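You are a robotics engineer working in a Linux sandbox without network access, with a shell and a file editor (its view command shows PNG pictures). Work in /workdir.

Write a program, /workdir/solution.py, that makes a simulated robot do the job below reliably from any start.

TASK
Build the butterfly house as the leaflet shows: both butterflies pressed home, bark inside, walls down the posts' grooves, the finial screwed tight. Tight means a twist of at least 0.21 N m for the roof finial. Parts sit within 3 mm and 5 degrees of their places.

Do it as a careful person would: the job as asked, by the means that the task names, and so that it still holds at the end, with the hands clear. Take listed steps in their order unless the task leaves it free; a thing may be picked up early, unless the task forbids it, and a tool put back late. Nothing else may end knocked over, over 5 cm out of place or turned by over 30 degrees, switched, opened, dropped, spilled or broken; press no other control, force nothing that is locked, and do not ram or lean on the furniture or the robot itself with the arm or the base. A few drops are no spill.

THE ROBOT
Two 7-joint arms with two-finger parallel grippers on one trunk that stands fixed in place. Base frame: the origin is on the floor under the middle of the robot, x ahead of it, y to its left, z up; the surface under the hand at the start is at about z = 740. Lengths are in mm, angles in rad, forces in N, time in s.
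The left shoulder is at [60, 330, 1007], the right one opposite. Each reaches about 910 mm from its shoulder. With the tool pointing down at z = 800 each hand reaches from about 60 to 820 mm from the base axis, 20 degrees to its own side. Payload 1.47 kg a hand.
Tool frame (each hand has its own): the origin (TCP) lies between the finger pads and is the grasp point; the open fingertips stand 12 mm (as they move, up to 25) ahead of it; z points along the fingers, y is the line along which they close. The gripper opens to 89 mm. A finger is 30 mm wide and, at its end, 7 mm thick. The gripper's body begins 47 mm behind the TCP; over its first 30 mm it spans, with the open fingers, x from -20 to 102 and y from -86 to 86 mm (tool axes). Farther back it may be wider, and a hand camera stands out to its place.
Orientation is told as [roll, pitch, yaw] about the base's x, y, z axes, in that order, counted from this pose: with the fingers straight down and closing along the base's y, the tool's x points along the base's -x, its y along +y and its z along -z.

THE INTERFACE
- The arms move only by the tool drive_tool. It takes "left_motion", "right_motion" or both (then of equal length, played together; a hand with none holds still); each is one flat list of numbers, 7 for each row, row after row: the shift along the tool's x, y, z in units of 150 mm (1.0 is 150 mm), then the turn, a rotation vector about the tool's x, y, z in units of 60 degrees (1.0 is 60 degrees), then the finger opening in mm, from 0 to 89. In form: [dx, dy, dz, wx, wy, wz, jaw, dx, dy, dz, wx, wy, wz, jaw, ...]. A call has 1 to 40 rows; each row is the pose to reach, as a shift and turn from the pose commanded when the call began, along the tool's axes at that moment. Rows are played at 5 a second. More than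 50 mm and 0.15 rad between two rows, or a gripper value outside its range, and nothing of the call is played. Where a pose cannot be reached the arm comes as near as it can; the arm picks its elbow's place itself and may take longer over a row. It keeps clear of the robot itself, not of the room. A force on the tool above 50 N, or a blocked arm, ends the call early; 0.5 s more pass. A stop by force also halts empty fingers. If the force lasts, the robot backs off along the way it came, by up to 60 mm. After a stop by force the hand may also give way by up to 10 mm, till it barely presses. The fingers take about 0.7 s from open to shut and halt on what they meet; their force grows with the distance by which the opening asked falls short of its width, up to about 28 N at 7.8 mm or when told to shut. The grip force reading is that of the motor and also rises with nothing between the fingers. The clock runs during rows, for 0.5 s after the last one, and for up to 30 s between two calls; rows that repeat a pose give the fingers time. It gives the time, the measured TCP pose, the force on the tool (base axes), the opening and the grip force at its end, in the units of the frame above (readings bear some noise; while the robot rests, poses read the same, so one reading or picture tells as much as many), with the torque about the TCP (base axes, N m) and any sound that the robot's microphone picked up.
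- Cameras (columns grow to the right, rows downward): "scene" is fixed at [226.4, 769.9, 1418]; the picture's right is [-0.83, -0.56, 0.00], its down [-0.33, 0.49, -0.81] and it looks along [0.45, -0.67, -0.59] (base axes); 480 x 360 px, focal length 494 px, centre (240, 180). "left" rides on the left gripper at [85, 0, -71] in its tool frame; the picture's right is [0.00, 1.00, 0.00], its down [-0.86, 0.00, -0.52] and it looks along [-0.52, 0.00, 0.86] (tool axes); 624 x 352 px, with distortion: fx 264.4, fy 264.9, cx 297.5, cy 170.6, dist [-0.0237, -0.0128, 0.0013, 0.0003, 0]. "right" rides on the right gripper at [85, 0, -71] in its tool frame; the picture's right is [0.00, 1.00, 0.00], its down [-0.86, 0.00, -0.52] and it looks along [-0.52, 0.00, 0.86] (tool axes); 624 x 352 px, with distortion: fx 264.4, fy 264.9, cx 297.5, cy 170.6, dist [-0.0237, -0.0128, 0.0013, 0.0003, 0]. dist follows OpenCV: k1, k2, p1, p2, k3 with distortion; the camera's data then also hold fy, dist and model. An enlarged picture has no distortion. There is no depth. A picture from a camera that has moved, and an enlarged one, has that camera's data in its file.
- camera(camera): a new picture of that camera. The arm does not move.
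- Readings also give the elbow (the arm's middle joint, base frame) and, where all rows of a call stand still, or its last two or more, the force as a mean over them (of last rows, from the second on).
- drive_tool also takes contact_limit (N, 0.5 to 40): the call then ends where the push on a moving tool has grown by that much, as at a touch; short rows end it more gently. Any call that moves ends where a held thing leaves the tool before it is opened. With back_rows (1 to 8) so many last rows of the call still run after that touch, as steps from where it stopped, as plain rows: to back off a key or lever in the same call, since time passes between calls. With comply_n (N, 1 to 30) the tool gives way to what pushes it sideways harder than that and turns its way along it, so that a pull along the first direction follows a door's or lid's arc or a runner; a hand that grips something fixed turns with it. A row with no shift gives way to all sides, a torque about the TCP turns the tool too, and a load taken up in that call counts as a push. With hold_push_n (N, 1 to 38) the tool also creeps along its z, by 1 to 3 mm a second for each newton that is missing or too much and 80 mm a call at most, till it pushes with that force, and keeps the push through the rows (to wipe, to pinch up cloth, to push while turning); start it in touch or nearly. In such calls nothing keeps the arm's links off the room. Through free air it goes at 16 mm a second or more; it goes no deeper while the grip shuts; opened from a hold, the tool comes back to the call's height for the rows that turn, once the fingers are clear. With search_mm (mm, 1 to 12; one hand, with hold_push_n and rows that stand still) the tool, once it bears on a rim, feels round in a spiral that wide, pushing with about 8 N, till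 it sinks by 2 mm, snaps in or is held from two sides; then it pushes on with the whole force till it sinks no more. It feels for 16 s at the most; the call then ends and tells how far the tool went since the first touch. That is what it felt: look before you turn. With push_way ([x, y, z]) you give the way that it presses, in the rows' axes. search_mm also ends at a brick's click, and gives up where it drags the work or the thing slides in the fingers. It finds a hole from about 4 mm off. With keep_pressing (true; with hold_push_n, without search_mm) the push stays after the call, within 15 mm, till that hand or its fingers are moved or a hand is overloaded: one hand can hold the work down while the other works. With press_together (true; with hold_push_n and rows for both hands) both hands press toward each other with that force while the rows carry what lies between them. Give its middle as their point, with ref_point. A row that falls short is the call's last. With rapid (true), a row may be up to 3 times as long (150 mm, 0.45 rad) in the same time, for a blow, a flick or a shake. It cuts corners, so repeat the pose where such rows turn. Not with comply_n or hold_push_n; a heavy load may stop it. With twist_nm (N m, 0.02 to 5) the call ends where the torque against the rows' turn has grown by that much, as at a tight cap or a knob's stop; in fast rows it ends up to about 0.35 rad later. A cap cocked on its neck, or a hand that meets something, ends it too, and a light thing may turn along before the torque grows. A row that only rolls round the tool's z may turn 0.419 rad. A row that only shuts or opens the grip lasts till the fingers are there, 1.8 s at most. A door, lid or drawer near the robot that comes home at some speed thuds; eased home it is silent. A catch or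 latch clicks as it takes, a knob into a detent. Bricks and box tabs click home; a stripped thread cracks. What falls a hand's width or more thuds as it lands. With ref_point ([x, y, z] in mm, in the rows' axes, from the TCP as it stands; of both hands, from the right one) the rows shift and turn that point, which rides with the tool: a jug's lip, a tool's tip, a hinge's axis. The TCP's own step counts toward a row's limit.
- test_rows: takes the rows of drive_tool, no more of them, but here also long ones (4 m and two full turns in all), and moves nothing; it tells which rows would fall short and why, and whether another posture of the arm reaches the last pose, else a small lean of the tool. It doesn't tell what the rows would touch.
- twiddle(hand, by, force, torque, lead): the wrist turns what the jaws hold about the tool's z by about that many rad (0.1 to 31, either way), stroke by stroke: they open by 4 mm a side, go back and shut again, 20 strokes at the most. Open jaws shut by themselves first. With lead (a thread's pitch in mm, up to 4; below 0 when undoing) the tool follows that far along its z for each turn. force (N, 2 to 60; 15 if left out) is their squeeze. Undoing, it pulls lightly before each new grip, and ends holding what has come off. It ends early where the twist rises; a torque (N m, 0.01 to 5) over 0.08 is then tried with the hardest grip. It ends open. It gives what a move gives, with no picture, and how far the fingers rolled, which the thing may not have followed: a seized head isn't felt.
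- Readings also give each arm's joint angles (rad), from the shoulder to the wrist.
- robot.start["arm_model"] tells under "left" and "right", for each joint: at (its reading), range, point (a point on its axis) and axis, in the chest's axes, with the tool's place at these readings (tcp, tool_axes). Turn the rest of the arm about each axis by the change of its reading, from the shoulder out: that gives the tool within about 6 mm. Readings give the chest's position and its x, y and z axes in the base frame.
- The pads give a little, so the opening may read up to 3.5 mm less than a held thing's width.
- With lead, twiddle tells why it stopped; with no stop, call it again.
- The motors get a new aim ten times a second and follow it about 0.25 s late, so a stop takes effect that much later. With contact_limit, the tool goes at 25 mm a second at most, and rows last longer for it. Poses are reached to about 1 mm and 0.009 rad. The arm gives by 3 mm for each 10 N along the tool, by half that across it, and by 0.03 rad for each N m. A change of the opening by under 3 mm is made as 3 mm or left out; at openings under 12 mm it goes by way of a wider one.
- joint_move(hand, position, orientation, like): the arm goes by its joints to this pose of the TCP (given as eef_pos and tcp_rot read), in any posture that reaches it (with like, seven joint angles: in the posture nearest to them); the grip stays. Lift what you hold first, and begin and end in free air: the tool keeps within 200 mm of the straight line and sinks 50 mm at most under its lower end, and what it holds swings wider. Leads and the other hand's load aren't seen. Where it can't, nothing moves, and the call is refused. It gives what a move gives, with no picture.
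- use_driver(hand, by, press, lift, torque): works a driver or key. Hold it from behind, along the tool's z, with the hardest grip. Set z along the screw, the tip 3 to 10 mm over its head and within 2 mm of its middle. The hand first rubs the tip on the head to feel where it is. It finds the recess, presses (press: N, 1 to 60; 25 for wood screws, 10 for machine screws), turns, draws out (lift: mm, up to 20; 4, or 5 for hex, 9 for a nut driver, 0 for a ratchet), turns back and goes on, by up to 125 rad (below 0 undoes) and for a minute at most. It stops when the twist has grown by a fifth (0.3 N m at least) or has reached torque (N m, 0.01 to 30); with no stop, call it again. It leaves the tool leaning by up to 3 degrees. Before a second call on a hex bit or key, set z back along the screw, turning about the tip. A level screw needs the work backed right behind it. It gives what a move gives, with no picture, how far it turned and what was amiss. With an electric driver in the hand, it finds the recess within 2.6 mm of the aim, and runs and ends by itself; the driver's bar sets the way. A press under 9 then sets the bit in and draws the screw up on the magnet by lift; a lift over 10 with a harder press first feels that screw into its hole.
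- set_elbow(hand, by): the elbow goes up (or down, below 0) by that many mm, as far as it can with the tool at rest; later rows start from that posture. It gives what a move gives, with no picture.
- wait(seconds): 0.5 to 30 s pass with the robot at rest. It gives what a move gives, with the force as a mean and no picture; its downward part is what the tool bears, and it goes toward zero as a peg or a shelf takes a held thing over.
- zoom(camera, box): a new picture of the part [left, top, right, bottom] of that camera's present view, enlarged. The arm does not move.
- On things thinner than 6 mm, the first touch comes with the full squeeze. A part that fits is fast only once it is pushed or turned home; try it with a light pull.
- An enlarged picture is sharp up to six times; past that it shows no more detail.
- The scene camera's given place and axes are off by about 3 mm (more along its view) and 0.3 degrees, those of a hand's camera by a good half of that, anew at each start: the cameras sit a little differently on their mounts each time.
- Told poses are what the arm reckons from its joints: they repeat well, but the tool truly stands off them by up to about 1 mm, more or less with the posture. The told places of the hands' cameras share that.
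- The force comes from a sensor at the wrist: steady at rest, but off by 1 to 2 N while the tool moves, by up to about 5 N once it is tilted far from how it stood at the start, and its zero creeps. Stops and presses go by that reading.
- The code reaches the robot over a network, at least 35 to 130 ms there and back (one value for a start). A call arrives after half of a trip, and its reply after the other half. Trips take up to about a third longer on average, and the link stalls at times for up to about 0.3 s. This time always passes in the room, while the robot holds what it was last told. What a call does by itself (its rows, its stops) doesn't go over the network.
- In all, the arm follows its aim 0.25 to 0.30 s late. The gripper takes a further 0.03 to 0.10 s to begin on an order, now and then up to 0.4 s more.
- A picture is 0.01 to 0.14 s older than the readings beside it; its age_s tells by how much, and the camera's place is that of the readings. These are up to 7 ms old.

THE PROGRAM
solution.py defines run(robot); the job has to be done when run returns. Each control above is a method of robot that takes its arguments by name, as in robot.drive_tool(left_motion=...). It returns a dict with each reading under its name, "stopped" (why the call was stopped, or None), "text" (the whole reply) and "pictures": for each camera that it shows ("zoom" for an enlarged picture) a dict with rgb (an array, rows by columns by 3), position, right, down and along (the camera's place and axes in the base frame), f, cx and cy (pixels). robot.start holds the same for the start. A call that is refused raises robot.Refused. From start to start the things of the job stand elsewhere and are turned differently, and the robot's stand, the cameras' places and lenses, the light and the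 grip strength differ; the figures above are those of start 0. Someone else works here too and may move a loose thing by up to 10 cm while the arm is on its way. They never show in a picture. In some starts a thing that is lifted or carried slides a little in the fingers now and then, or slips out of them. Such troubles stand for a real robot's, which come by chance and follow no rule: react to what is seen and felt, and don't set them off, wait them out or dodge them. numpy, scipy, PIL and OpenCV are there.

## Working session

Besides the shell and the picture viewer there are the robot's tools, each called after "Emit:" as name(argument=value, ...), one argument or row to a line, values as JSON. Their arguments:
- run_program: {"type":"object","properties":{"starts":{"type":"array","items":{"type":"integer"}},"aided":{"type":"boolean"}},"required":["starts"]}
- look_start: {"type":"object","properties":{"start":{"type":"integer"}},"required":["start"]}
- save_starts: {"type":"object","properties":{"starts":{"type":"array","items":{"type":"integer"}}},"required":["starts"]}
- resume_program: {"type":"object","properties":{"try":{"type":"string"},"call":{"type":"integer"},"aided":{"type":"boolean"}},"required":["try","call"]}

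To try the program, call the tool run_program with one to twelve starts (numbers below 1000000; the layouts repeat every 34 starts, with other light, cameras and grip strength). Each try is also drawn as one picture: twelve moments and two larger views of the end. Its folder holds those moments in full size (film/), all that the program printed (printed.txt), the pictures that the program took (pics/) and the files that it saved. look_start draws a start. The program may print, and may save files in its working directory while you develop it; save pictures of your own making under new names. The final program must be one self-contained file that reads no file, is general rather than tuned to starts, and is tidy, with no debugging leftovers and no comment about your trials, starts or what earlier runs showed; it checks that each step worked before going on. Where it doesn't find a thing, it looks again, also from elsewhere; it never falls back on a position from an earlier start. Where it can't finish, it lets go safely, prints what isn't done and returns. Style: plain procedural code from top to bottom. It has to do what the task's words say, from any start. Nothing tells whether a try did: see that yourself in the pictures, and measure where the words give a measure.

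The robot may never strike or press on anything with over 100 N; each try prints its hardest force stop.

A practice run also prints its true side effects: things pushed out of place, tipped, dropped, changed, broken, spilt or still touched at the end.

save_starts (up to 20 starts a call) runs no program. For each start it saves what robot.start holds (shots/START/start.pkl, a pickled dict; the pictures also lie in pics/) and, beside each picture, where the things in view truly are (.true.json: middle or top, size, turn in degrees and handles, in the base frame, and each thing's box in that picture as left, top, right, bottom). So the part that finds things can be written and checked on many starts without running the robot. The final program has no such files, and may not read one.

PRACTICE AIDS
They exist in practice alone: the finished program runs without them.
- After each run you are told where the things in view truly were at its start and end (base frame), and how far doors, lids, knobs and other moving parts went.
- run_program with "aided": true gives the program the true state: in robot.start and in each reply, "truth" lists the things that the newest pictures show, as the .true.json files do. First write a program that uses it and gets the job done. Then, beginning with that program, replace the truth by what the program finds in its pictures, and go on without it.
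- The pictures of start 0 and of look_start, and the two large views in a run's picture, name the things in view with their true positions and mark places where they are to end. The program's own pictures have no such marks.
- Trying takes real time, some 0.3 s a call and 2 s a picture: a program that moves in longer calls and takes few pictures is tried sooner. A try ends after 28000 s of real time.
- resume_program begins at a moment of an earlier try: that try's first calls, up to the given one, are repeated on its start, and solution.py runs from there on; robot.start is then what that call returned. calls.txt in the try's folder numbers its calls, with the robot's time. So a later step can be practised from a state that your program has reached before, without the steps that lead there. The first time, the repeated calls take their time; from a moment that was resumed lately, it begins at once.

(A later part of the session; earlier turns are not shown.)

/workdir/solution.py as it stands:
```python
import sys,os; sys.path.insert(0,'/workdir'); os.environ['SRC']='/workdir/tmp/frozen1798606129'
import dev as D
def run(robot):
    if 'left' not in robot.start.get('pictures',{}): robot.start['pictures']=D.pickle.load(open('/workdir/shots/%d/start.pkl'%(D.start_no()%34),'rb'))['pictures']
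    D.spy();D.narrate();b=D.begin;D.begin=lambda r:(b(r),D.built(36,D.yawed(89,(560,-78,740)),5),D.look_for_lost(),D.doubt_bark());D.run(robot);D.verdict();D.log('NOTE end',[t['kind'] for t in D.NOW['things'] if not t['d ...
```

```bash
cd /workdir; ls; ls tmp | head -30; wc -l src/*.py; cat make.py
```

```text
__pycache__
allcases.sh
allsmoke.sh
barktime.py
base.py
brief.sh
cases.py
caseview.py
dev.py
drops.py
edit.py
kin.py
kin0.py
lay.py
make.py
mock.py
mont.py
ortho.py
p_near.py
picmap.py
pics
probe.py
record.py
rescue.py
runs
seg.sh
shots
show.sh
smoke.py
solution.py
src
start0
survey.py
t1.py
t10.py
t11.py
t12.py
t13.py
t14.py
t15.py
t17.py
t18.py
t19.py
t2.py
t20.py
t21.py
t22.py
t23.py
t24.py
t25.py
t26.py
t27.py
t28.py
t29.py
t3.py
t30.py
t31.py
t4.py
t5.py
t6.py
t7.py
t8.py
t9.py
tally.sh
tmp
truths.py
why.py
a.png
allsmoke.txt
b.png
blue.pkl
ca.txt
carries0.pkl
carries12.pkl
carries17.pkl
carries20.pkl
carries23.pkl
carries26.pkl
carries28.pkl
carries3.pkl
carries31.pkl
carries33.pkl
carries6.pkl
carries9.pkl
cb.txt
colours.pkl
drag_101.pkl
drag_103.pkl
drag_109.pkl
drag_112.pkl
drag_114.pkl
drag_122.pkl
drag_124.pkl
drag_148.pkl
drag_149.pkl
drag_18.pkl
drag_183.pkl
   339 src/a_shapes.py
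   307 src/b_arms.py
   192 src/c_fit.py
   262 src/d_robot.py
   404 src/e_find.py
   360 src/f_plan.py
   423 src/g_hands.py
   318 src/h_build.py
  2605 total
"make.py: the final file. make.py dev: the same with logging (a frozen copy of src)"
import sys,glob,shutil,os,time
if len(sys.argv)>1:
    d='/workdir/tmp/frozen%d'%time.time();shutil.copytree('/workdir/src',d)
    open('/workdir/solution.py','w').write("""import sys,os; sys.path.insert(0,'/workdir'); os.environ['SRC']='%s'
import dev as D
def run(robot):
    if 'left' not in robot.start.get('pictures',{}): robot.start['pictures']=D.pickle.load(open('/workdir/shots/%%d/start.pkl'%%(D.start_no()%%34),'rb'))['pictures']
    D.spy();D.narrate();%s;D.run(robot);D.verdict();D.log('NOTE end',[t['kind'] for t in D.NOW['things'] if not t['done']][5:])
"""%(d,sys.argv[2] if len(sys.argv)>2 else "pass"))
else: open('/workdir/solution.py','w').write(''.join(open(f).read() for f in sorted(glob.glob('/workdir/src/*.py'))))
```

```bash
cd /workdir; cp -r src tmp/src_bak10; cat src/a_shapes.py
```

```text
"""Builds the butterfly house that the leaflet shows.

Lengths are in mm. A pose is a 4 x 4 matrix. Every thing is modelled by convex solids; the same
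models serve to find it in pictures and to keep the arms clear of it.
"""
import contextlib
import functools
import itertools

import cv2
import numpy as np
from scipy.sparse.csgraph import dijkstra
from scipy.spatial import ConvexHull
from scipy.spatial.transform import Rotation

DEG = np.pi / 180
X, Y, Z = np.eye(3)
HANDS = ("left", "right")
RNG = np.random.default_rng(0)
EDGE_DATA = ("edge", "along", "n1", "n2", "smooth")


# ---------------------------------------------------------------- poses

def pose(place=(0, 0, 0), turn=None):
    T = np.eye(4)
    T[:3, 3] = place
    if turn is not None:
        T[:3, :3] = turn
    return T


def rot(vector):
    return Rotation.from_rotvec(vector).as_matrix()


def rotvec(R):
    return Rotation.from_matrix(R[:3, :3]).as_rotvec()


def yawed(degrees, place=(0, 0, 0)):
    return pose(place, rot(Z * degrees * DEG))


def inv(T):
    return pose(-T[:3, :3].T @ T[:3, 3], T[:3, :3].T)


def at(T, points):
    return np.asarray(points, float) @ T[:3, :3].T + T[:3, 3]


def shifted(T, by):
    return pose(T[:3, 3] + by, T[:3, :3])


def turned(T, vector, about):
    R = rot(vector)
    return pose(about - R @ about, R) @ T


def norm(v):
    return np.linalg.norm(v, axis=-1)


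def unit(v):
    return v / np.maximum(norm(v), 1e-9)[..., None]


def apart(A, B):
    """Distance and angle (degrees) between two poses."""
    return norm(A[:3, 3] - B[:3, 3]), norm(rotvec(inv(A) @ B)) / DEG


# ---------------------------------------------------------------- shapes

def solid(points, colour=None):
    """A convex solid: its face planes, triangles and creases."""
    points = np.array(points, float)
    hull = ConvexHull(points)
    normals = hull.equations[:, :3]
    creases = [(*points[np.delete(hull.simplices[i], k)], normals[i], normals[j])
               for i, others in enumerate(hull.neighbors) for k, j in enumerate(others)
               if i < j and normals[i] @ normals[j] < 0.99999]
    first = np.unique(hull.equations.round(4) + 0.0, axis=0, return_index=True)[1]
    return dict(points=points, colour=colour, planes=hull.equations[first], normals=normals,
                triangles=points[hull.simplices], creases=creases, low=points.min(0), high=points.max(0))


def box(xs, ys, zs, colour=None):
    return solid(list(itertools.product(xs, ys, zs)), colour)


def taper(levels, colour=None, centre=(0, 0)):
    """A stack of rectangles, each given as (z, half length, half width)."""
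    return solid([(centre[0] + i * a, centre[1] + j * b, z)
                  for z, a, b in levels for i in (-1, 1) for j in (-1, 1)], colour)


def lathe(levels, colour=None, centre=(0, 0), sides=24):
    """A stack of circles, each given as (z, radius)."""
    angles = np.arange(sides) * 2 * np.pi / sides
    grow = 1 / np.cos(np.pi / sides / 1.25)
    return solid([(centre[0] + grow * r * np.cos(a), centre[1] + grow * r * np.sin(a), z)
                  for z, r in levels for a in angles], colour)


def outside(piece, points):
    """How far points lie outside a solid (below zero: inside)."""
    return (points @ piece["planes"][:, :3].T + piece["planes"][:, 3]).max(-1)


def filled(solids, cuts, points):
    full = np.any([outside(s, points) < 0 for s in solids], axis=0)
    return full & ~np.any([outside(c, points) < 0.01 for c in cuts], axis=0) if cuts else full


def shape(solids, cuts=(), step=1.0):
    """A thing's model: solids less cuts, with points along its edges and points on its skin."""
    rows = []
    for piece in list(solids) + list(cuts):
        for a, b, n1, n2 in piece["creases"]:
            count = max(1, round(norm(b - a) / step))
            rows += [(a + (b - a) * (k + 0.5) / count, (b - a) / count, n1, n2) for k in range(count)]
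    point, along, n1, n2 = np.array(rows).transpose(1, 0, 2)
    angles = (np.arange(16) + 0.37) * np.pi / 8
    ring = n1[:, None] * np.cos(angles)[:, None] + np.cross(unit(along), n1)[:, None] * np.sin(angles)[:, None]
    share = filled(solids, cuts, point[:, None] + 0.2 * ring).mean(1)
    smooth = (n1 * n2).sum(1) > np.cos(24 * DEG)
    keep = (share > 0) & (share < 1) & (smooth | (share != 0.5))
    triangles = np.concatenate([s["triangles"] for s in solids])
    areas = norm(np.cross(triangles[:, 1] - triangles[:, 0], triangles[:, 2] - triangles[:, 0])) / 2
    pick = RNG.choice(len(areas), 1500, p=areas / areas.sum())
    skin = (triangles[pick] * RNG.dirichlet([1, 1, 1], len(pick))[..., None]).sum(1)
    normal = np.concatenate([s["normals"] for s in solids])[pick]
    colour = np.array([s["colour"] for s in solids for _ in s["triangles"]])[pick]
    bare = ~filled(solids, (), skin + 0.1 * normal)
    corners = np.concatenate([s["points"] for s in solids])
    return dict(solids=solids, edge=point[keep], along=along[keep], n1=n1[keep], n2=n2[keep], smooth=smooth[keep],
                skin=skin[bare], normal=normal[bare], colour=colour[bare], area=np.full(bare.sum(), areas.sum() / len(pick)),
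                corners=corners, middle=(corners.min(0) + corners.max(0)) / 2, size=norm(np.ptp(corners, axis=0)))


def merged(members):
    """One model of several, each given with its pose."""
    model = {key: np.concatenate([at(T, m[key]) for m, T in members]) for key in ("edge", "skin", "corners")}
    model.update({key: np.concatenate([m[key] @ T[:3, :3].T for m, T in members]) for key in ("along", "n1", "n2", "normal")})
    model.update({key: np.concatenate([m[key] for m, T in members]) for key in ("smooth", "colour", "area")})
    model["solids"] = [solid(at(T, s["points"]), s["colour"]) for m, T in members for s in m["solids"]]
    return dict(model, middle=members[0][0]["middle"], size=norm(np.ptp(model["corners"], axis=0)))


def slot(x, y, length, width, zs):
    return box((x - length / 2, x + length / 2), (y - width / 2, y + width / 2), zs)


def floor_shape():
    cuts = [slot(x, y, 12.6, 12.6, (8, 20)) for x in (-45, 45) for y in (-45, 45)]
    cuts += [slot(x, 0, 11, 41, (10, 20)) for x in (-19, 19)]
    cuts += [lathe([(8, r), (20, r)], centre=c) for r, c in ((15.5, (0, -98)), (4.2, (-52, -108)), (4.2, (52, -108)))]
    return shape([box((-72, 72), (-132, 66), (0, 20), "cedar"), lathe([(20, 3), (244, 3)], "cedar", sides=16)], cuts)


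def post_shape():
    grooves = [[(x, y * w, z) for x in (4, 10) for y in (-1, 1) for z, w in levels]
               for levels in (((11, 3.5), (155, 3.5)), ((155, 3.5), (161, 5.4)))]
    cuts = [solid(np.array(g)[:, order]) for g in grooves for order in ([0, 1, 2], [1, 0, 2])]
    return shape([taper([(11, 10, 10), (161, 10, 10)], "ivory"),
                  taper([(0, 3.5, 3.5), (3, 6, 6), (11, 6, 6)], "ivory")], cuts)


def wall_shape(colour, openings):
    cuts = [solid([(x + 4 * np.cos(a), y, 78 + (half - 4) * np.sign(np.sin(a)) + 4 * np.sin(a))
                   for a in np.arange(7.5, 360, 15) * DEG for y in (-3, 3)]) for x, half in openings]
    return shape([taper([(0, 38, 2), (3, 40, 3), (146, 40, 3), (149, 38, 2)], colour)], cuts)


def butterfly_shape(colour, notch, fore, hind):
    wings = [solid([(side * x, y, z + 0.25 * x) for x, y in [(1.5, 0), notch] + outline for z in (49.8, 52.8)], colour)
             for outline in (fore, hind) for side in (-1, 1)]
    return shape([lathe([(0, 2.7), (1.3, 4), (11, 4)], "pine"), lathe([(11, 6.7), (15, 6.7)], "green"),
                  lathe([(15, 3.8), (38.9, 3.8)], "green"), box((-7, 7), (-11.8, 11.8), (38.9, 51.5), "black")] + wings,
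                 step=0.6)


def rack_shape(length, width, cuts):
    return shape([taper([(0, length / 2, width / 2), (20, length / 2, width / 2)], "slate")], cuts)


POST_SEATS = (-75, -25, 25, 75)
WALL_SEATS = ((-52, -50), (52, -50), (-52, 50), (52, 50))
BARK_SEATS = (-90, -40)
STEM_SEATS = (18, 85)
SHAPES = {
    "floor": floor_shape(),
    "post": post_shape(),
    "back wall": wall_shape("pink", []),
    "side wall": wall_shape("teal", [(0, 38)]),
    "front wall": wall_shape("yellow", [(-21, 32), (0, 46), (21, 32)]),
    "bark": shape([taper([(0, 18.5, 3.5), (2.5, 20, 5), (122.5, 20, 5), (125, 18.5, 3.5)], "brown")]),
    "roof": shape([taper([(6, 74, 74), (10, 74, 74), (47, 16, 16)], "red"), taper([(47, 16, 16), (69, 16, 16)], "ivory"),
                   taper([(0, 64, 64), (6, 64, 64)], "ivory")], [slot(0, 0, 7.4, 7.4, (47, 69))]),
    "cup": shape([lathe([(0, 13.4), (2.5, 15), (28, 15)], "copper", sides=32)],
                 [lathe([(4, 12.8), (28, 12.8)], sides=32)], 0.6),
    "finial": shape([lathe([(0, 14.3), (20, 14.3), (26, 10), (33, 3.8)], "brown", sides=32),
                     lathe([(33, 3.8), (40, 2)], "brown", sides=16)], [lathe([(0, 3.5), (12, 3.5)])], 0.6),
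    "orange butterfly": butterfly_shape("orange", (17.5, 0.7),
                                        [(22.8, 7.5), (24.7, 16), (21.9, 20.1), (13, 18.1), (4.3, 10.6)],
                                        [(19.9, -5), (18.5, -12.7), (12, -17.8), (5.9, -14.5), (2.2, -8)]),
    "blue butterfly": butterfly_shape("blue", (15.2, 0.1),
                                      [(20, 1.5), (23.9, 7), (23, 13.3), (17.7, 17.2), (9.7, 16.4), (3.9, 11.4)],
                                      [(19.9, -4.5), (19.4, -11), (13.4, -15.7), (6.4, -14.1), (2.3, -8)]),
    "leaflet": shape([solid([(x + 0.5 * up, y, 0.866 * up) for x in (0, 200) for y in (-900, 900) for up in (0, 310)],
                            "paper")], step=50),
    "post rack": rack_shape(200, 56, [slot(x, 0, 13, 13, (8, 20)) for x in POST_SEATS]),
    "wall rack": rack_shape(210, 140, [slot(x, y, 82.5, 7.2, (6, 20)) for x, y in WALL_SEATS]),
    "bark rack": rack_shape(230, 70, [slot(x, 0, 11.5, 41.5, (8, 20)) for x in BARK_SEATS]
                            + [lathe([(8, 4.7), (20, 4.7)], centre=(x, 0)) for x in STEM_SEATS]),
    "haze": shape([box((380, 1100), (-900, 900), (700, 985), "paper")], step=200),
    "wrist": shape([taper([(-250, 52, 52), (-150, 45, 45)], "ivory")], step=10),
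    "hand": shape([box((-58, 108), (-86, 86), (-150, -45), "black"), box((-20, 20), (-64, 64), (-45, 25), "black")], step=10),
    "whirl": shape([lathe([(25, 36), (-58, 75)], "black"), lathe([(-58, 115), (-150, 115)], "black")], step=10),
    "forearm": shape([taper([(-330, 55, 55), (50, 55, 55)], "ivory", (-15, 0))], step=10),
}


def tip_reach(gap):
    """How far the fingertips stand ahead of the TCP at this opening."""
    return np.sqrt(52 ** 2 - (gap / 2 - 9) ** 2) - 26.5


def finger_solids(gap):
    """Pads, their backs and the linkage, in the tool's frame."""
    half, tip = gap / 2, tip_reach(gap)
    elbow = [np.interp(gap, (0, 10, 30, 60, 89), v) for v in ((52, 57.5, 66, 77.5, 86), (-39.5, -42, -49, -58, -71))]
    pieces = [[(x, half + y, tip + z) for x, z in ((-16, -42), (16, -42), (-16, -3), (16, -3), (-13, 0), (13, 0))
               for y in (0, 6.6)],
              [(x, half + y, tip + z) for x, z in ((-8.5, -42), (8.5, -42), (-8.5, -15), (8.5, -15), (-4, -10.3), (4, -10.3))
               for y in (6.6, 13.4)],
              [(x, y, z) for x in (-15, 15) for y, z in ((half + 2, tip - 42), (half + 16, tip - 42), (10, -55), (40, -55))],
              [(x, y, z) for x in (-8, 8) for y, z in ((half + 16, tip - 42), (elbow[0], elbow[1] + 4),
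                                                       (elbow[0], elbow[1] - 4), (40, elbow[1] - 26))]]
    return [solid(np.array(p) * (1, side, 1), "black") for p in pieces for side in (-1, 1)]


# ---------------------------------------------------------------- the things of the job

WALLS = ("side wall", "back wall", "front wall")
BUTTERFLIES = ("orange butterfly", "blue butterfly")
SMALL = ("cup", "finial", *BUTTERFLIES)
LONG = ("post", "bark", *WALLS)
SYMMETRY = {**dict.fromkeys(WALLS, 2), "bark": 2, "roof": 4, "cup": 12, "finial": 12}
# For each rack: the kinds that a seat takes, and where such a part sits.
SEATS = {"post rack": [(("post",), pose((x, 0, 9))) for x in POST_SEATS],
         "wall rack": [(WALLS, pose((x, y, 6.5))) for x, y in WALL_SEATS],
         "bark rack": [(("bark",), yawed(90, (x, 0, 8))) for x in BARK_SEATS]
         + [(BUTTERFLIES, pose((x, 0, 9))) for x in STEM_SEATS]}
STOCK = {"wall rack": ["side wall", "front wall", "back wall", "side wall"], "bark rack": ["bark"] * 2, "post rack": ["post"] * 4}
BIG = ("floor", "roof", *SEATS)
# How a loose part may rest: its tilt and its roll about its own axis.
RESTS = {"cup": ((0, 0), (90, 0), (180, 0)), "finial": ((91, 0), (0, 0), (122, 0)),
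         "post": ((90, 0), (0, 0)), "bark": ((90, 0), (90, 90), (0, 0)), **dict.fromkeys(WALLS, ((90, 0), (90, 90), (0, 0))),
         **dict.fromkeys(BUTTERFLIES, ((80, 0), (75, 180), (70, 90), (70, -90), (180, 0)))}
# The leaflet's steps. A seat: the kind of part, its pose on the floor and how deep it goes in.
STEPS = (
    [("cup", pose((0, -98, 8)), 12), ("orange butterfly", pose((-52, -108, 9.5)), 11), ("blue butterfly", pose((52, -108, 9.5)), 11)],
    [("bark", yawed(90, (x, 0, 8)), 12) for x in (-19, 19)],
    [("post", yawed(yaw) @ pose((-45, -45, 9)), 11) for yaw in (0, 90, 180, 270)],
    [("side wall", yawed(90, (x, 0, 20)), 150) for x in (-45, 45)] + [("back wall", pose((0, 45, 20)), 150)],
    [("front wall", pose((0, -45, 20)), 150)],
    [("roof", pose((0, 0, 163)), 81)],
    [("finial", pose((0, 0, 233)), 11)],
)
NOW = {}


def add_thing(kind, T=None, base=None, seat=None):
    NOW["things"].append(dict(kind=kind, pose=T, base=base, seat=seat, held=None, done=False, failed=(), sunk=0, drags=0, was=None))
    return NOW["things"][-1]


def things_of(*kinds):
    return [t for t in NOW["things"] if t["kind"] in kinds]


def members(base):
    return [t for t in NOW["things"] if base is not None and t["base"] is base]


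def obstacles(*but):
    return [t for t in NOW["things"] if t["pose"] is not None and not (t["base"] or t)["held"] and not t["held"]
            and not any(t is b for b in but)]


def load(hand):
    return next((t for t in NOW["things"] if t["held"] == hand), None)


def set_pose(thing, T):
    """Notes where a thing is; whatever sits in it goes along."""
    for member in members(thing):
        member["pose"] = None if T is None else T @ member["seat"]
    thing["pose"] = T


def seat_in(thing, base, T):
    thing.update(base=base, seat=inv(base["pose"]) @ T if base else None, held=None)
    set_pose(thing, T)


def lose(thing):
    thing.update(held=None, base=None, done=False, was=thing["pose"])
    set_pose(thing, None)


def model_of(thing):
    """A thing's model, together with whatever sits in it."""
    parts = [(SHAPES[t["kind"]], t["seat"]) for t in members(thing)]
    return merged([(SHAPES[thing["kind"]], np.eye(4))] + parts) if parts else SHAPES[thing["kind"]]


def resting(kind, tilt, roll):
    """The pose of a part at rest, counted from the spot on the table under its middle."""
    R = rot(X * tilt * DEG) @ rot(Z * roll * DEG)
    middle = R @ SHAPES[kind]["middle"]
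    return pose((-middle[0], -middle[1], -(SHAPES[kind]["corners"] @ R.T)[:, 2].min()), R)


def upended(kind, T):
    return T @ turned(np.eye(4), Y * np.pi, SHAPES[kind]["middle"])


def alike(kind, T, other):
    """Of the poses that are as good as T, the one nearest to another pose."""
    if kind in ("bark", "back wall") and T[:3, 2] @ other[:3, 2] < 0:
        T = upended(kind, T)
    step = 360 / SYMMETRY.get(kind, 1) if SYMMETRY.get(kind, 1) <= 4 else 0.1
    R = (inv(T) @ other)[:2, :2]
    return T @ yawed(round(np.arctan2(R[1, 0] - R[0, 1], R.trace()) / DEG / step) * step)
```

```bash
cd /workdir; cat src/d_robot.py
```

```text
# ---------------------------------------------------------------- moving and looking

OTHER = {"left": "right", "right": "left"}
ABOVE_ALL = TABLE + 270


class Trouble(Exception):
    """A step did not go as meant."""


def order(control, **arguments):
    try:
        reply = getattr(NOW["robot"], control)(**arguments)
    except NOW["robot"].Refused as refusal:
        raise Trouble(f"{control} was refused: {refusal}")
    NOW["read"].update(reply)
    NOW["heard"] += str(reply.get("heard", ""))
    NOW["at rest"] = control in ("wait", "zoom")
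    return reply


def rest():
    """Lets the arms come to rest, before they look or measure."""
    if not NOW["at rest"]:
        order("wait", seconds=0.5)


def reading(hand, name):
    return np.array(NOW["read"][f"{hand}_{name}"], float)


def tool(hand):
    return pose(reading(hand, "eef_pos"), Rotation.from_euler("xyz", reading(hand, "tcp_rot")).as_matrix() @ DOWN)


def play(hand, poses, **options):
    """Moves the tool through poses, one to a row. Tells whether it got to the last one without a stop."""
    for first in range(0, len(poses), 20):
        part = poses[first:first + 20]
        steps = [inv(NOW["aim"][hand]) @ T for T in part]
        rows = [float(v) for step in steps for v in (*step[:3, 3] / 150, *rotvec(step) / (60 * DEG), NOW["gap"][hand])]
        reply = order("drive_tool", **{hand + "_motion": rows}, **options)
        distance, angle = apart(tool(hand), part[-1])
        if reply["stopped"] or distance > 3.5 or angle > 2 or "hold_push_n" in options:
            NOW["aim"][hand] = tool(hand)
            return False
        NOW["aim"][hand] = part[-1]
    return True


def glide(hand, goal, speed=120, **options):
    """Moves the tool straight to a pose. Tells whether it got there without a stop."""
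    start = NOW["aim"][hand]
    step = inv(start) @ goal
    count = int(max(norm(step[:3, 3]) / (speed / 5), norm(rotvec(step)) / 0.12)) + 1
    return play(hand, [start @ pose(step[:3, 3] * k / count, rot(rotvec(step) * k / count)) for k in range(1, count + 1)],
                **options)


def steer(hand, goal, **options):
    """Moves the tool so that it will read this pose."""
    return glide(hand, goal @ inv(tool(hand)) @ NOW["aim"][hand], **options)


def set_gap(hand, gap):
    NOW["gap"][hand] = gap
    order("drive_tool", **{hand + "_motion": [0.0] * 6 + [float(gap)]})


def load_balls(thing, grip, down):
    """The balls of a held thing in the tool's frame: as it is held, and as it would hang after a slide or a swing."""
    balls = np.concatenate([part_balls(thing["kind"])] + [placed(t["seat"], part_balls(t["kind"])) for t in members(thing)])
    loose = [shifted(grip, 15 * down)]
    if thing["kind"] == "floor":
        loose += [turned(grip @ yawed(spun), swung * DEG * Y, 12 * Z) for swung, spun in ((7, 7), (-7, -7))]
    return [placed(grip, balls), np.concatenate([placed(T, balls) for T in loose])]


def rider_groups(hand):
    """The balls that ride on a tool: the gripper's and those of its load."""
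    thing = load(hand)
    return [gripper_balls(round(float(reading(hand, "finger_gap")) / 4) * 4, True)] \
        + (load_balls(thing, thing["grip"], -tool(hand)[2, :3]) if thing else [])


def riders(hand, groups=3):
    return np.concatenate(rider_groups(hand)[:groups])


def sway_of(thing):
    """By how many degrees a thing may tilt on its way."""
    return 10 if members(thing) else 12 if thing["kind"] == "floor" else 40


def arm_at(hand, q):
    """An arm in a posture, as things that the other one has to keep clear of."""
    frames = forward(hand, q)
    return [dict(kind=kind, pose=frames[k]) for kind, k in (("hand", 7), ("wrist", 7), ("forearm", 4))]


def arm_things(hand):
    """The same for an arm as it stands, with its load."""
    thing = load(hand)
    return arm_at(hand, reading(hand, "joint angles")) + ([dict(thing, pose=tool(hand) @ thing["grip"])] if thing else [])


def within_range(balls, thing):
    """Which balls could meet a thing if someone had moved it."""
    near = np.zeros(balls.shape[:-1], bool)
    for piece in SHAPES[thing["kind"]]["solids"]:
        points = at(thing["pose"], piece["points"])
        centre = points[:, :2].mean(0)
        near |= (norm(balls[..., :2] - centre) < norm(points[:, :2] - centre).max() + 100) \
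            & (balls[..., 2] - balls[..., 3] < points[:, 2].max() + 10)
    return near


def swing(hand, q):
    """Takes an arm to a posture by its joints, if that way is free and the arm finds it. Tells whether it went."""
    tools = forward(hand, np.linspace(reading(hand, "joint angles"), q, 25))[7]
    if clearance(placed(tools, riders(hand)), obstacles()).min() < 8:
        return False
    try:
        reply = order("joint_move", hand=hand, position=tools[-1, :3, 3].tolist(), like=q.tolist(),
                      orientation=Rotation.from_matrix(tools[-1, :3, :3] @ DOWN).as_euler("xyz").tolist())
    except Trouble:
        return False
    if reply["stopped"] or apart(tool(hand), tools[-1])[0] > 5:
        NOW["aim"][hand] = tool(hand)
        raise Trouble("the arm stopped on its way")
    NOW["aim"][hand] = tools[-1]
    return True


def take_posture(hand, goal):
    """Brings an arm into another posture for the same pose; in short steps, so that the tool hardly moves."""
    start = reading(hand, "joint angles")
    steps = int(np.abs(goal - start).max() / 0.3)
    for q in follow(hand, np.linspace(start, goal, steps + 2)[1:], forward(hand, goal)[7]) if steps else ():
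        if not (np.isfinite(strain(q)) and swing(hand, q)):
            break


def travel(hand, goal):
    """Takes an arm to a posture, around whatever stands in the way.

    In free air an empty hand goes by its joints. Near things it first makes sure that they still stand there, and
    it feels its way down."""
    things = [t for t in obstacles() if t["kind"] != "leaflet"]
    unknown = [dict(kind="haze", pose=np.eye(4))] if lost() and lowest(hand) > ABOVE_ALL - 15 else []
    way = find_way(hand, reading(hand, "joint angles"), goal, rider_groups(hand), obstacles() + arm_things(OTHER[hand]) + unknown,
                   load(hand) and sway_of(load(hand)))
    if way is None:
        raise Trouble("there is no free way")
    for a, b in zip(way, way[1:]):
        tools = forward(hand, np.linspace(a, b, 21))[7]
        count = int(20 * max(max(d / 24, angle / 6) for d, angle in map(apart, tools, tools[1:]))) + 1
        Q = np.linspace(a, b, count + 1)
        tools = forward(hand, Q)[7]
        balls = placed(tools, riders(hand))
        near = np.array([within_range(balls[1:], t) for t in things] + [balls[1:, :, 2] < TABLE + 50])
        sinking = ((balls[:-1, :, 2] - balls[1:, :, 2]) * near.any(0)).max(1) > 3
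        care = np.where(sinking, 2, near.any((0, 2)) | bool(load(hand)))
        for level, run in itertools.groupby(range(count), care.__getitem__):
            run = list(run)
            for part in np.array_split(run, len(run) // 9 + 1 if level else int(np.abs(b - a).max() * len(run) / count / 1.7) + 1):
                if norm(tools[part[-1] + 1, :2, 3] - tool(hand)[:2, 3]) > 30:
                    check_ahead(hand, [t for t, close in zip(things, near) if t["kind"] in BIG and close[part].any()])
                if not (level == 0 and swing(hand, Q[part[-1] + 1])
                        or play(hand, tools[part + 1], **dict(contact_limit=10) if level == 2 else {})):
                    if level == 2 and clearance(placed(tool(hand), riders(hand)), things) > 0:
                        steer(hand, tools[part[0]], speed=60)
                    raise Trouble("the arm stopped on its way")
    take_posture(hand, goal)


def go_to(hand, T):
    way = reach(hand, [T], obstacles() + arm_things(OTHER[hand]))
    if way is None:
        raise Trouble("a pose is out of reach")
    travel(hand, way[0][0])


def lowest(hand):
    return placed(tool(hand), riders(hand, 2))[:, 2].min()


def rise(hand):
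    """Takes a hand up above everything on the bench."""
    if lowest(hand) < ABOVE_ALL:
        q = follow(hand, reading(hand, "joint angles")[None], shifted(tool(hand), (ABOVE_ALL + 15 - lowest(hand)) * Z))
        if np.isfinite(q).all():
            with contextlib.suppress(Trouble):
                travel(hand, q[0])


def leaning(place, heading, lean, roll=0):
    """A tool pose that points down and leans toward a heading; with no roll the camera is on the near side."""
    return pose(place, rot(Z * heading * DEG) @ rot(-Y * lean * DEG) @ DOWN @ rot(Z * roll * DEG))


def facing(place, point):
    """A tool pose from which the camera sees a point well above the fingers."""
    x, y, z = np.subtract(point, place)
    return leaning(place, np.arctan2(y, x) / DEG, np.clip(np.arctan2(np.hypot(x, y) + 90, -z) / DEG - 27, 0, 48))


def park(hand, watched=(570, 0, 800)):
    """Takes a hand out of the other one's way, with its camera toward a point."""
    T = facing((420, SIDE[hand] * 490, 1130), watched)
    distance, angle = apart(tool(hand), T)
    if distance > 10 or angle > 12:
        go_to(hand, T)


def arm_blockers(hand):
    return [(gripper_solids(round(float(reading(hand, "finger_gap")))), tool(hand), 2.0)] \
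        + [(SHAPES[t["kind"]]["solids"], t["pose"], 0.0) for t in arm_things(hand)[1:3]]


def blockers(*but):
    """What may hide these things from a camera: the other things, wherever they stand or are held."""
    return [(SHAPES[t["kind"]]["solids"], t["pose"], -0.1 if any(t is b["base"] for b in but) else 1.0)
            for t in obstacles(*but) if t["kind"] != "leaflet"] \
        + [(SHAPES[t["kind"]]["solids"], tool(t["held"]) @ t["grip"], 2.0)
           for t in NOW["things"] if t["held"] and not any(t is b for b in but)]


def take_view(hand, box):
    rest()
    picture = order("zoom", camera=hand, box=[float(v) for v in box])["pictures"]["zoom"]
    view = make_view(picture, (hand, *np.rint(NOW["aim"][hand][:3, 3] / 20)), NOW["mount"][hand])
    view.update(hand=hand, tool=tool(hand), gap=float(reading(hand, "finger_gap")))
    view["blockers"] = [(gripper_solids(round(view["gap"]))[:-3], view["tool"], 1.5), *arm_blockers(OTHER[hand])]
    return view


def zoom(hand, points, margin=1.2):
    """An enlarged view from a hand's camera that holds these points."""
    lens = NOW["robot"].start["pictures"][hand]
    size = np.array(lens["rgb"].shape[1::-1], float)
    rays = at(inv(tool(hand) @ CAMERA), points)
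    least = min(max(1 / 12, lens["f"] / rays[:, 2].clip(10).mean() / 16), 1 / 2)
    rays = (rays[:, :2] / np.maximum(rays[:, 2:], 10)).clip((-1.3, -0.75), (1.3, 0.75))
    r2 = (rays ** 2).sum(1, keepdims=True)
    pixels = rays * (1 + lens["dist"][0] * r2 + lens["dist"][1] * r2 ** 2) * lens["f"] + (lens["cx"], lens["cy"])
    half = size * np.clip((np.ptp(pixels, axis=0) / size).max() * margin / 2, least, 1 / 2)
    middle = ((pixels.min(0) + pixels.max(0)) / 2).clip(half, size - half)
    return take_view(hand, np.r_[middle - half, middle + half])


def mount_error(view):
    """How far a hand's camera sits off its told place, along its own axes, from the rims of the finger pads."""
    half, tip = view["gap"] / 2, tip_reach(view["gap"]) - 0.7
    pads = shape([box((-15, 13), (side * half, side * (half + 0.1)), (tip - 28, tip)) for side in (-1, 1)], step=0.5)
    x, y, z = pads["edge"].T
    rims = (np.abs(y) < half + 0.01) & ((z > tip - 0.01) | (x < -14.99))
    pads.update({key: pads[key][rims] for key in EDGE_DATA})
    fit = fit_edges(pads, view["tool"], doubt(2.5, 0.02, 0.02), [dict(view, blockers=[])], [], view["eye"], 2)
    return view["from base"][:3, :3] @ (view["tool"] - fit["pose"])[:3, 3] if fit["match"] > 0.6 else None
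```

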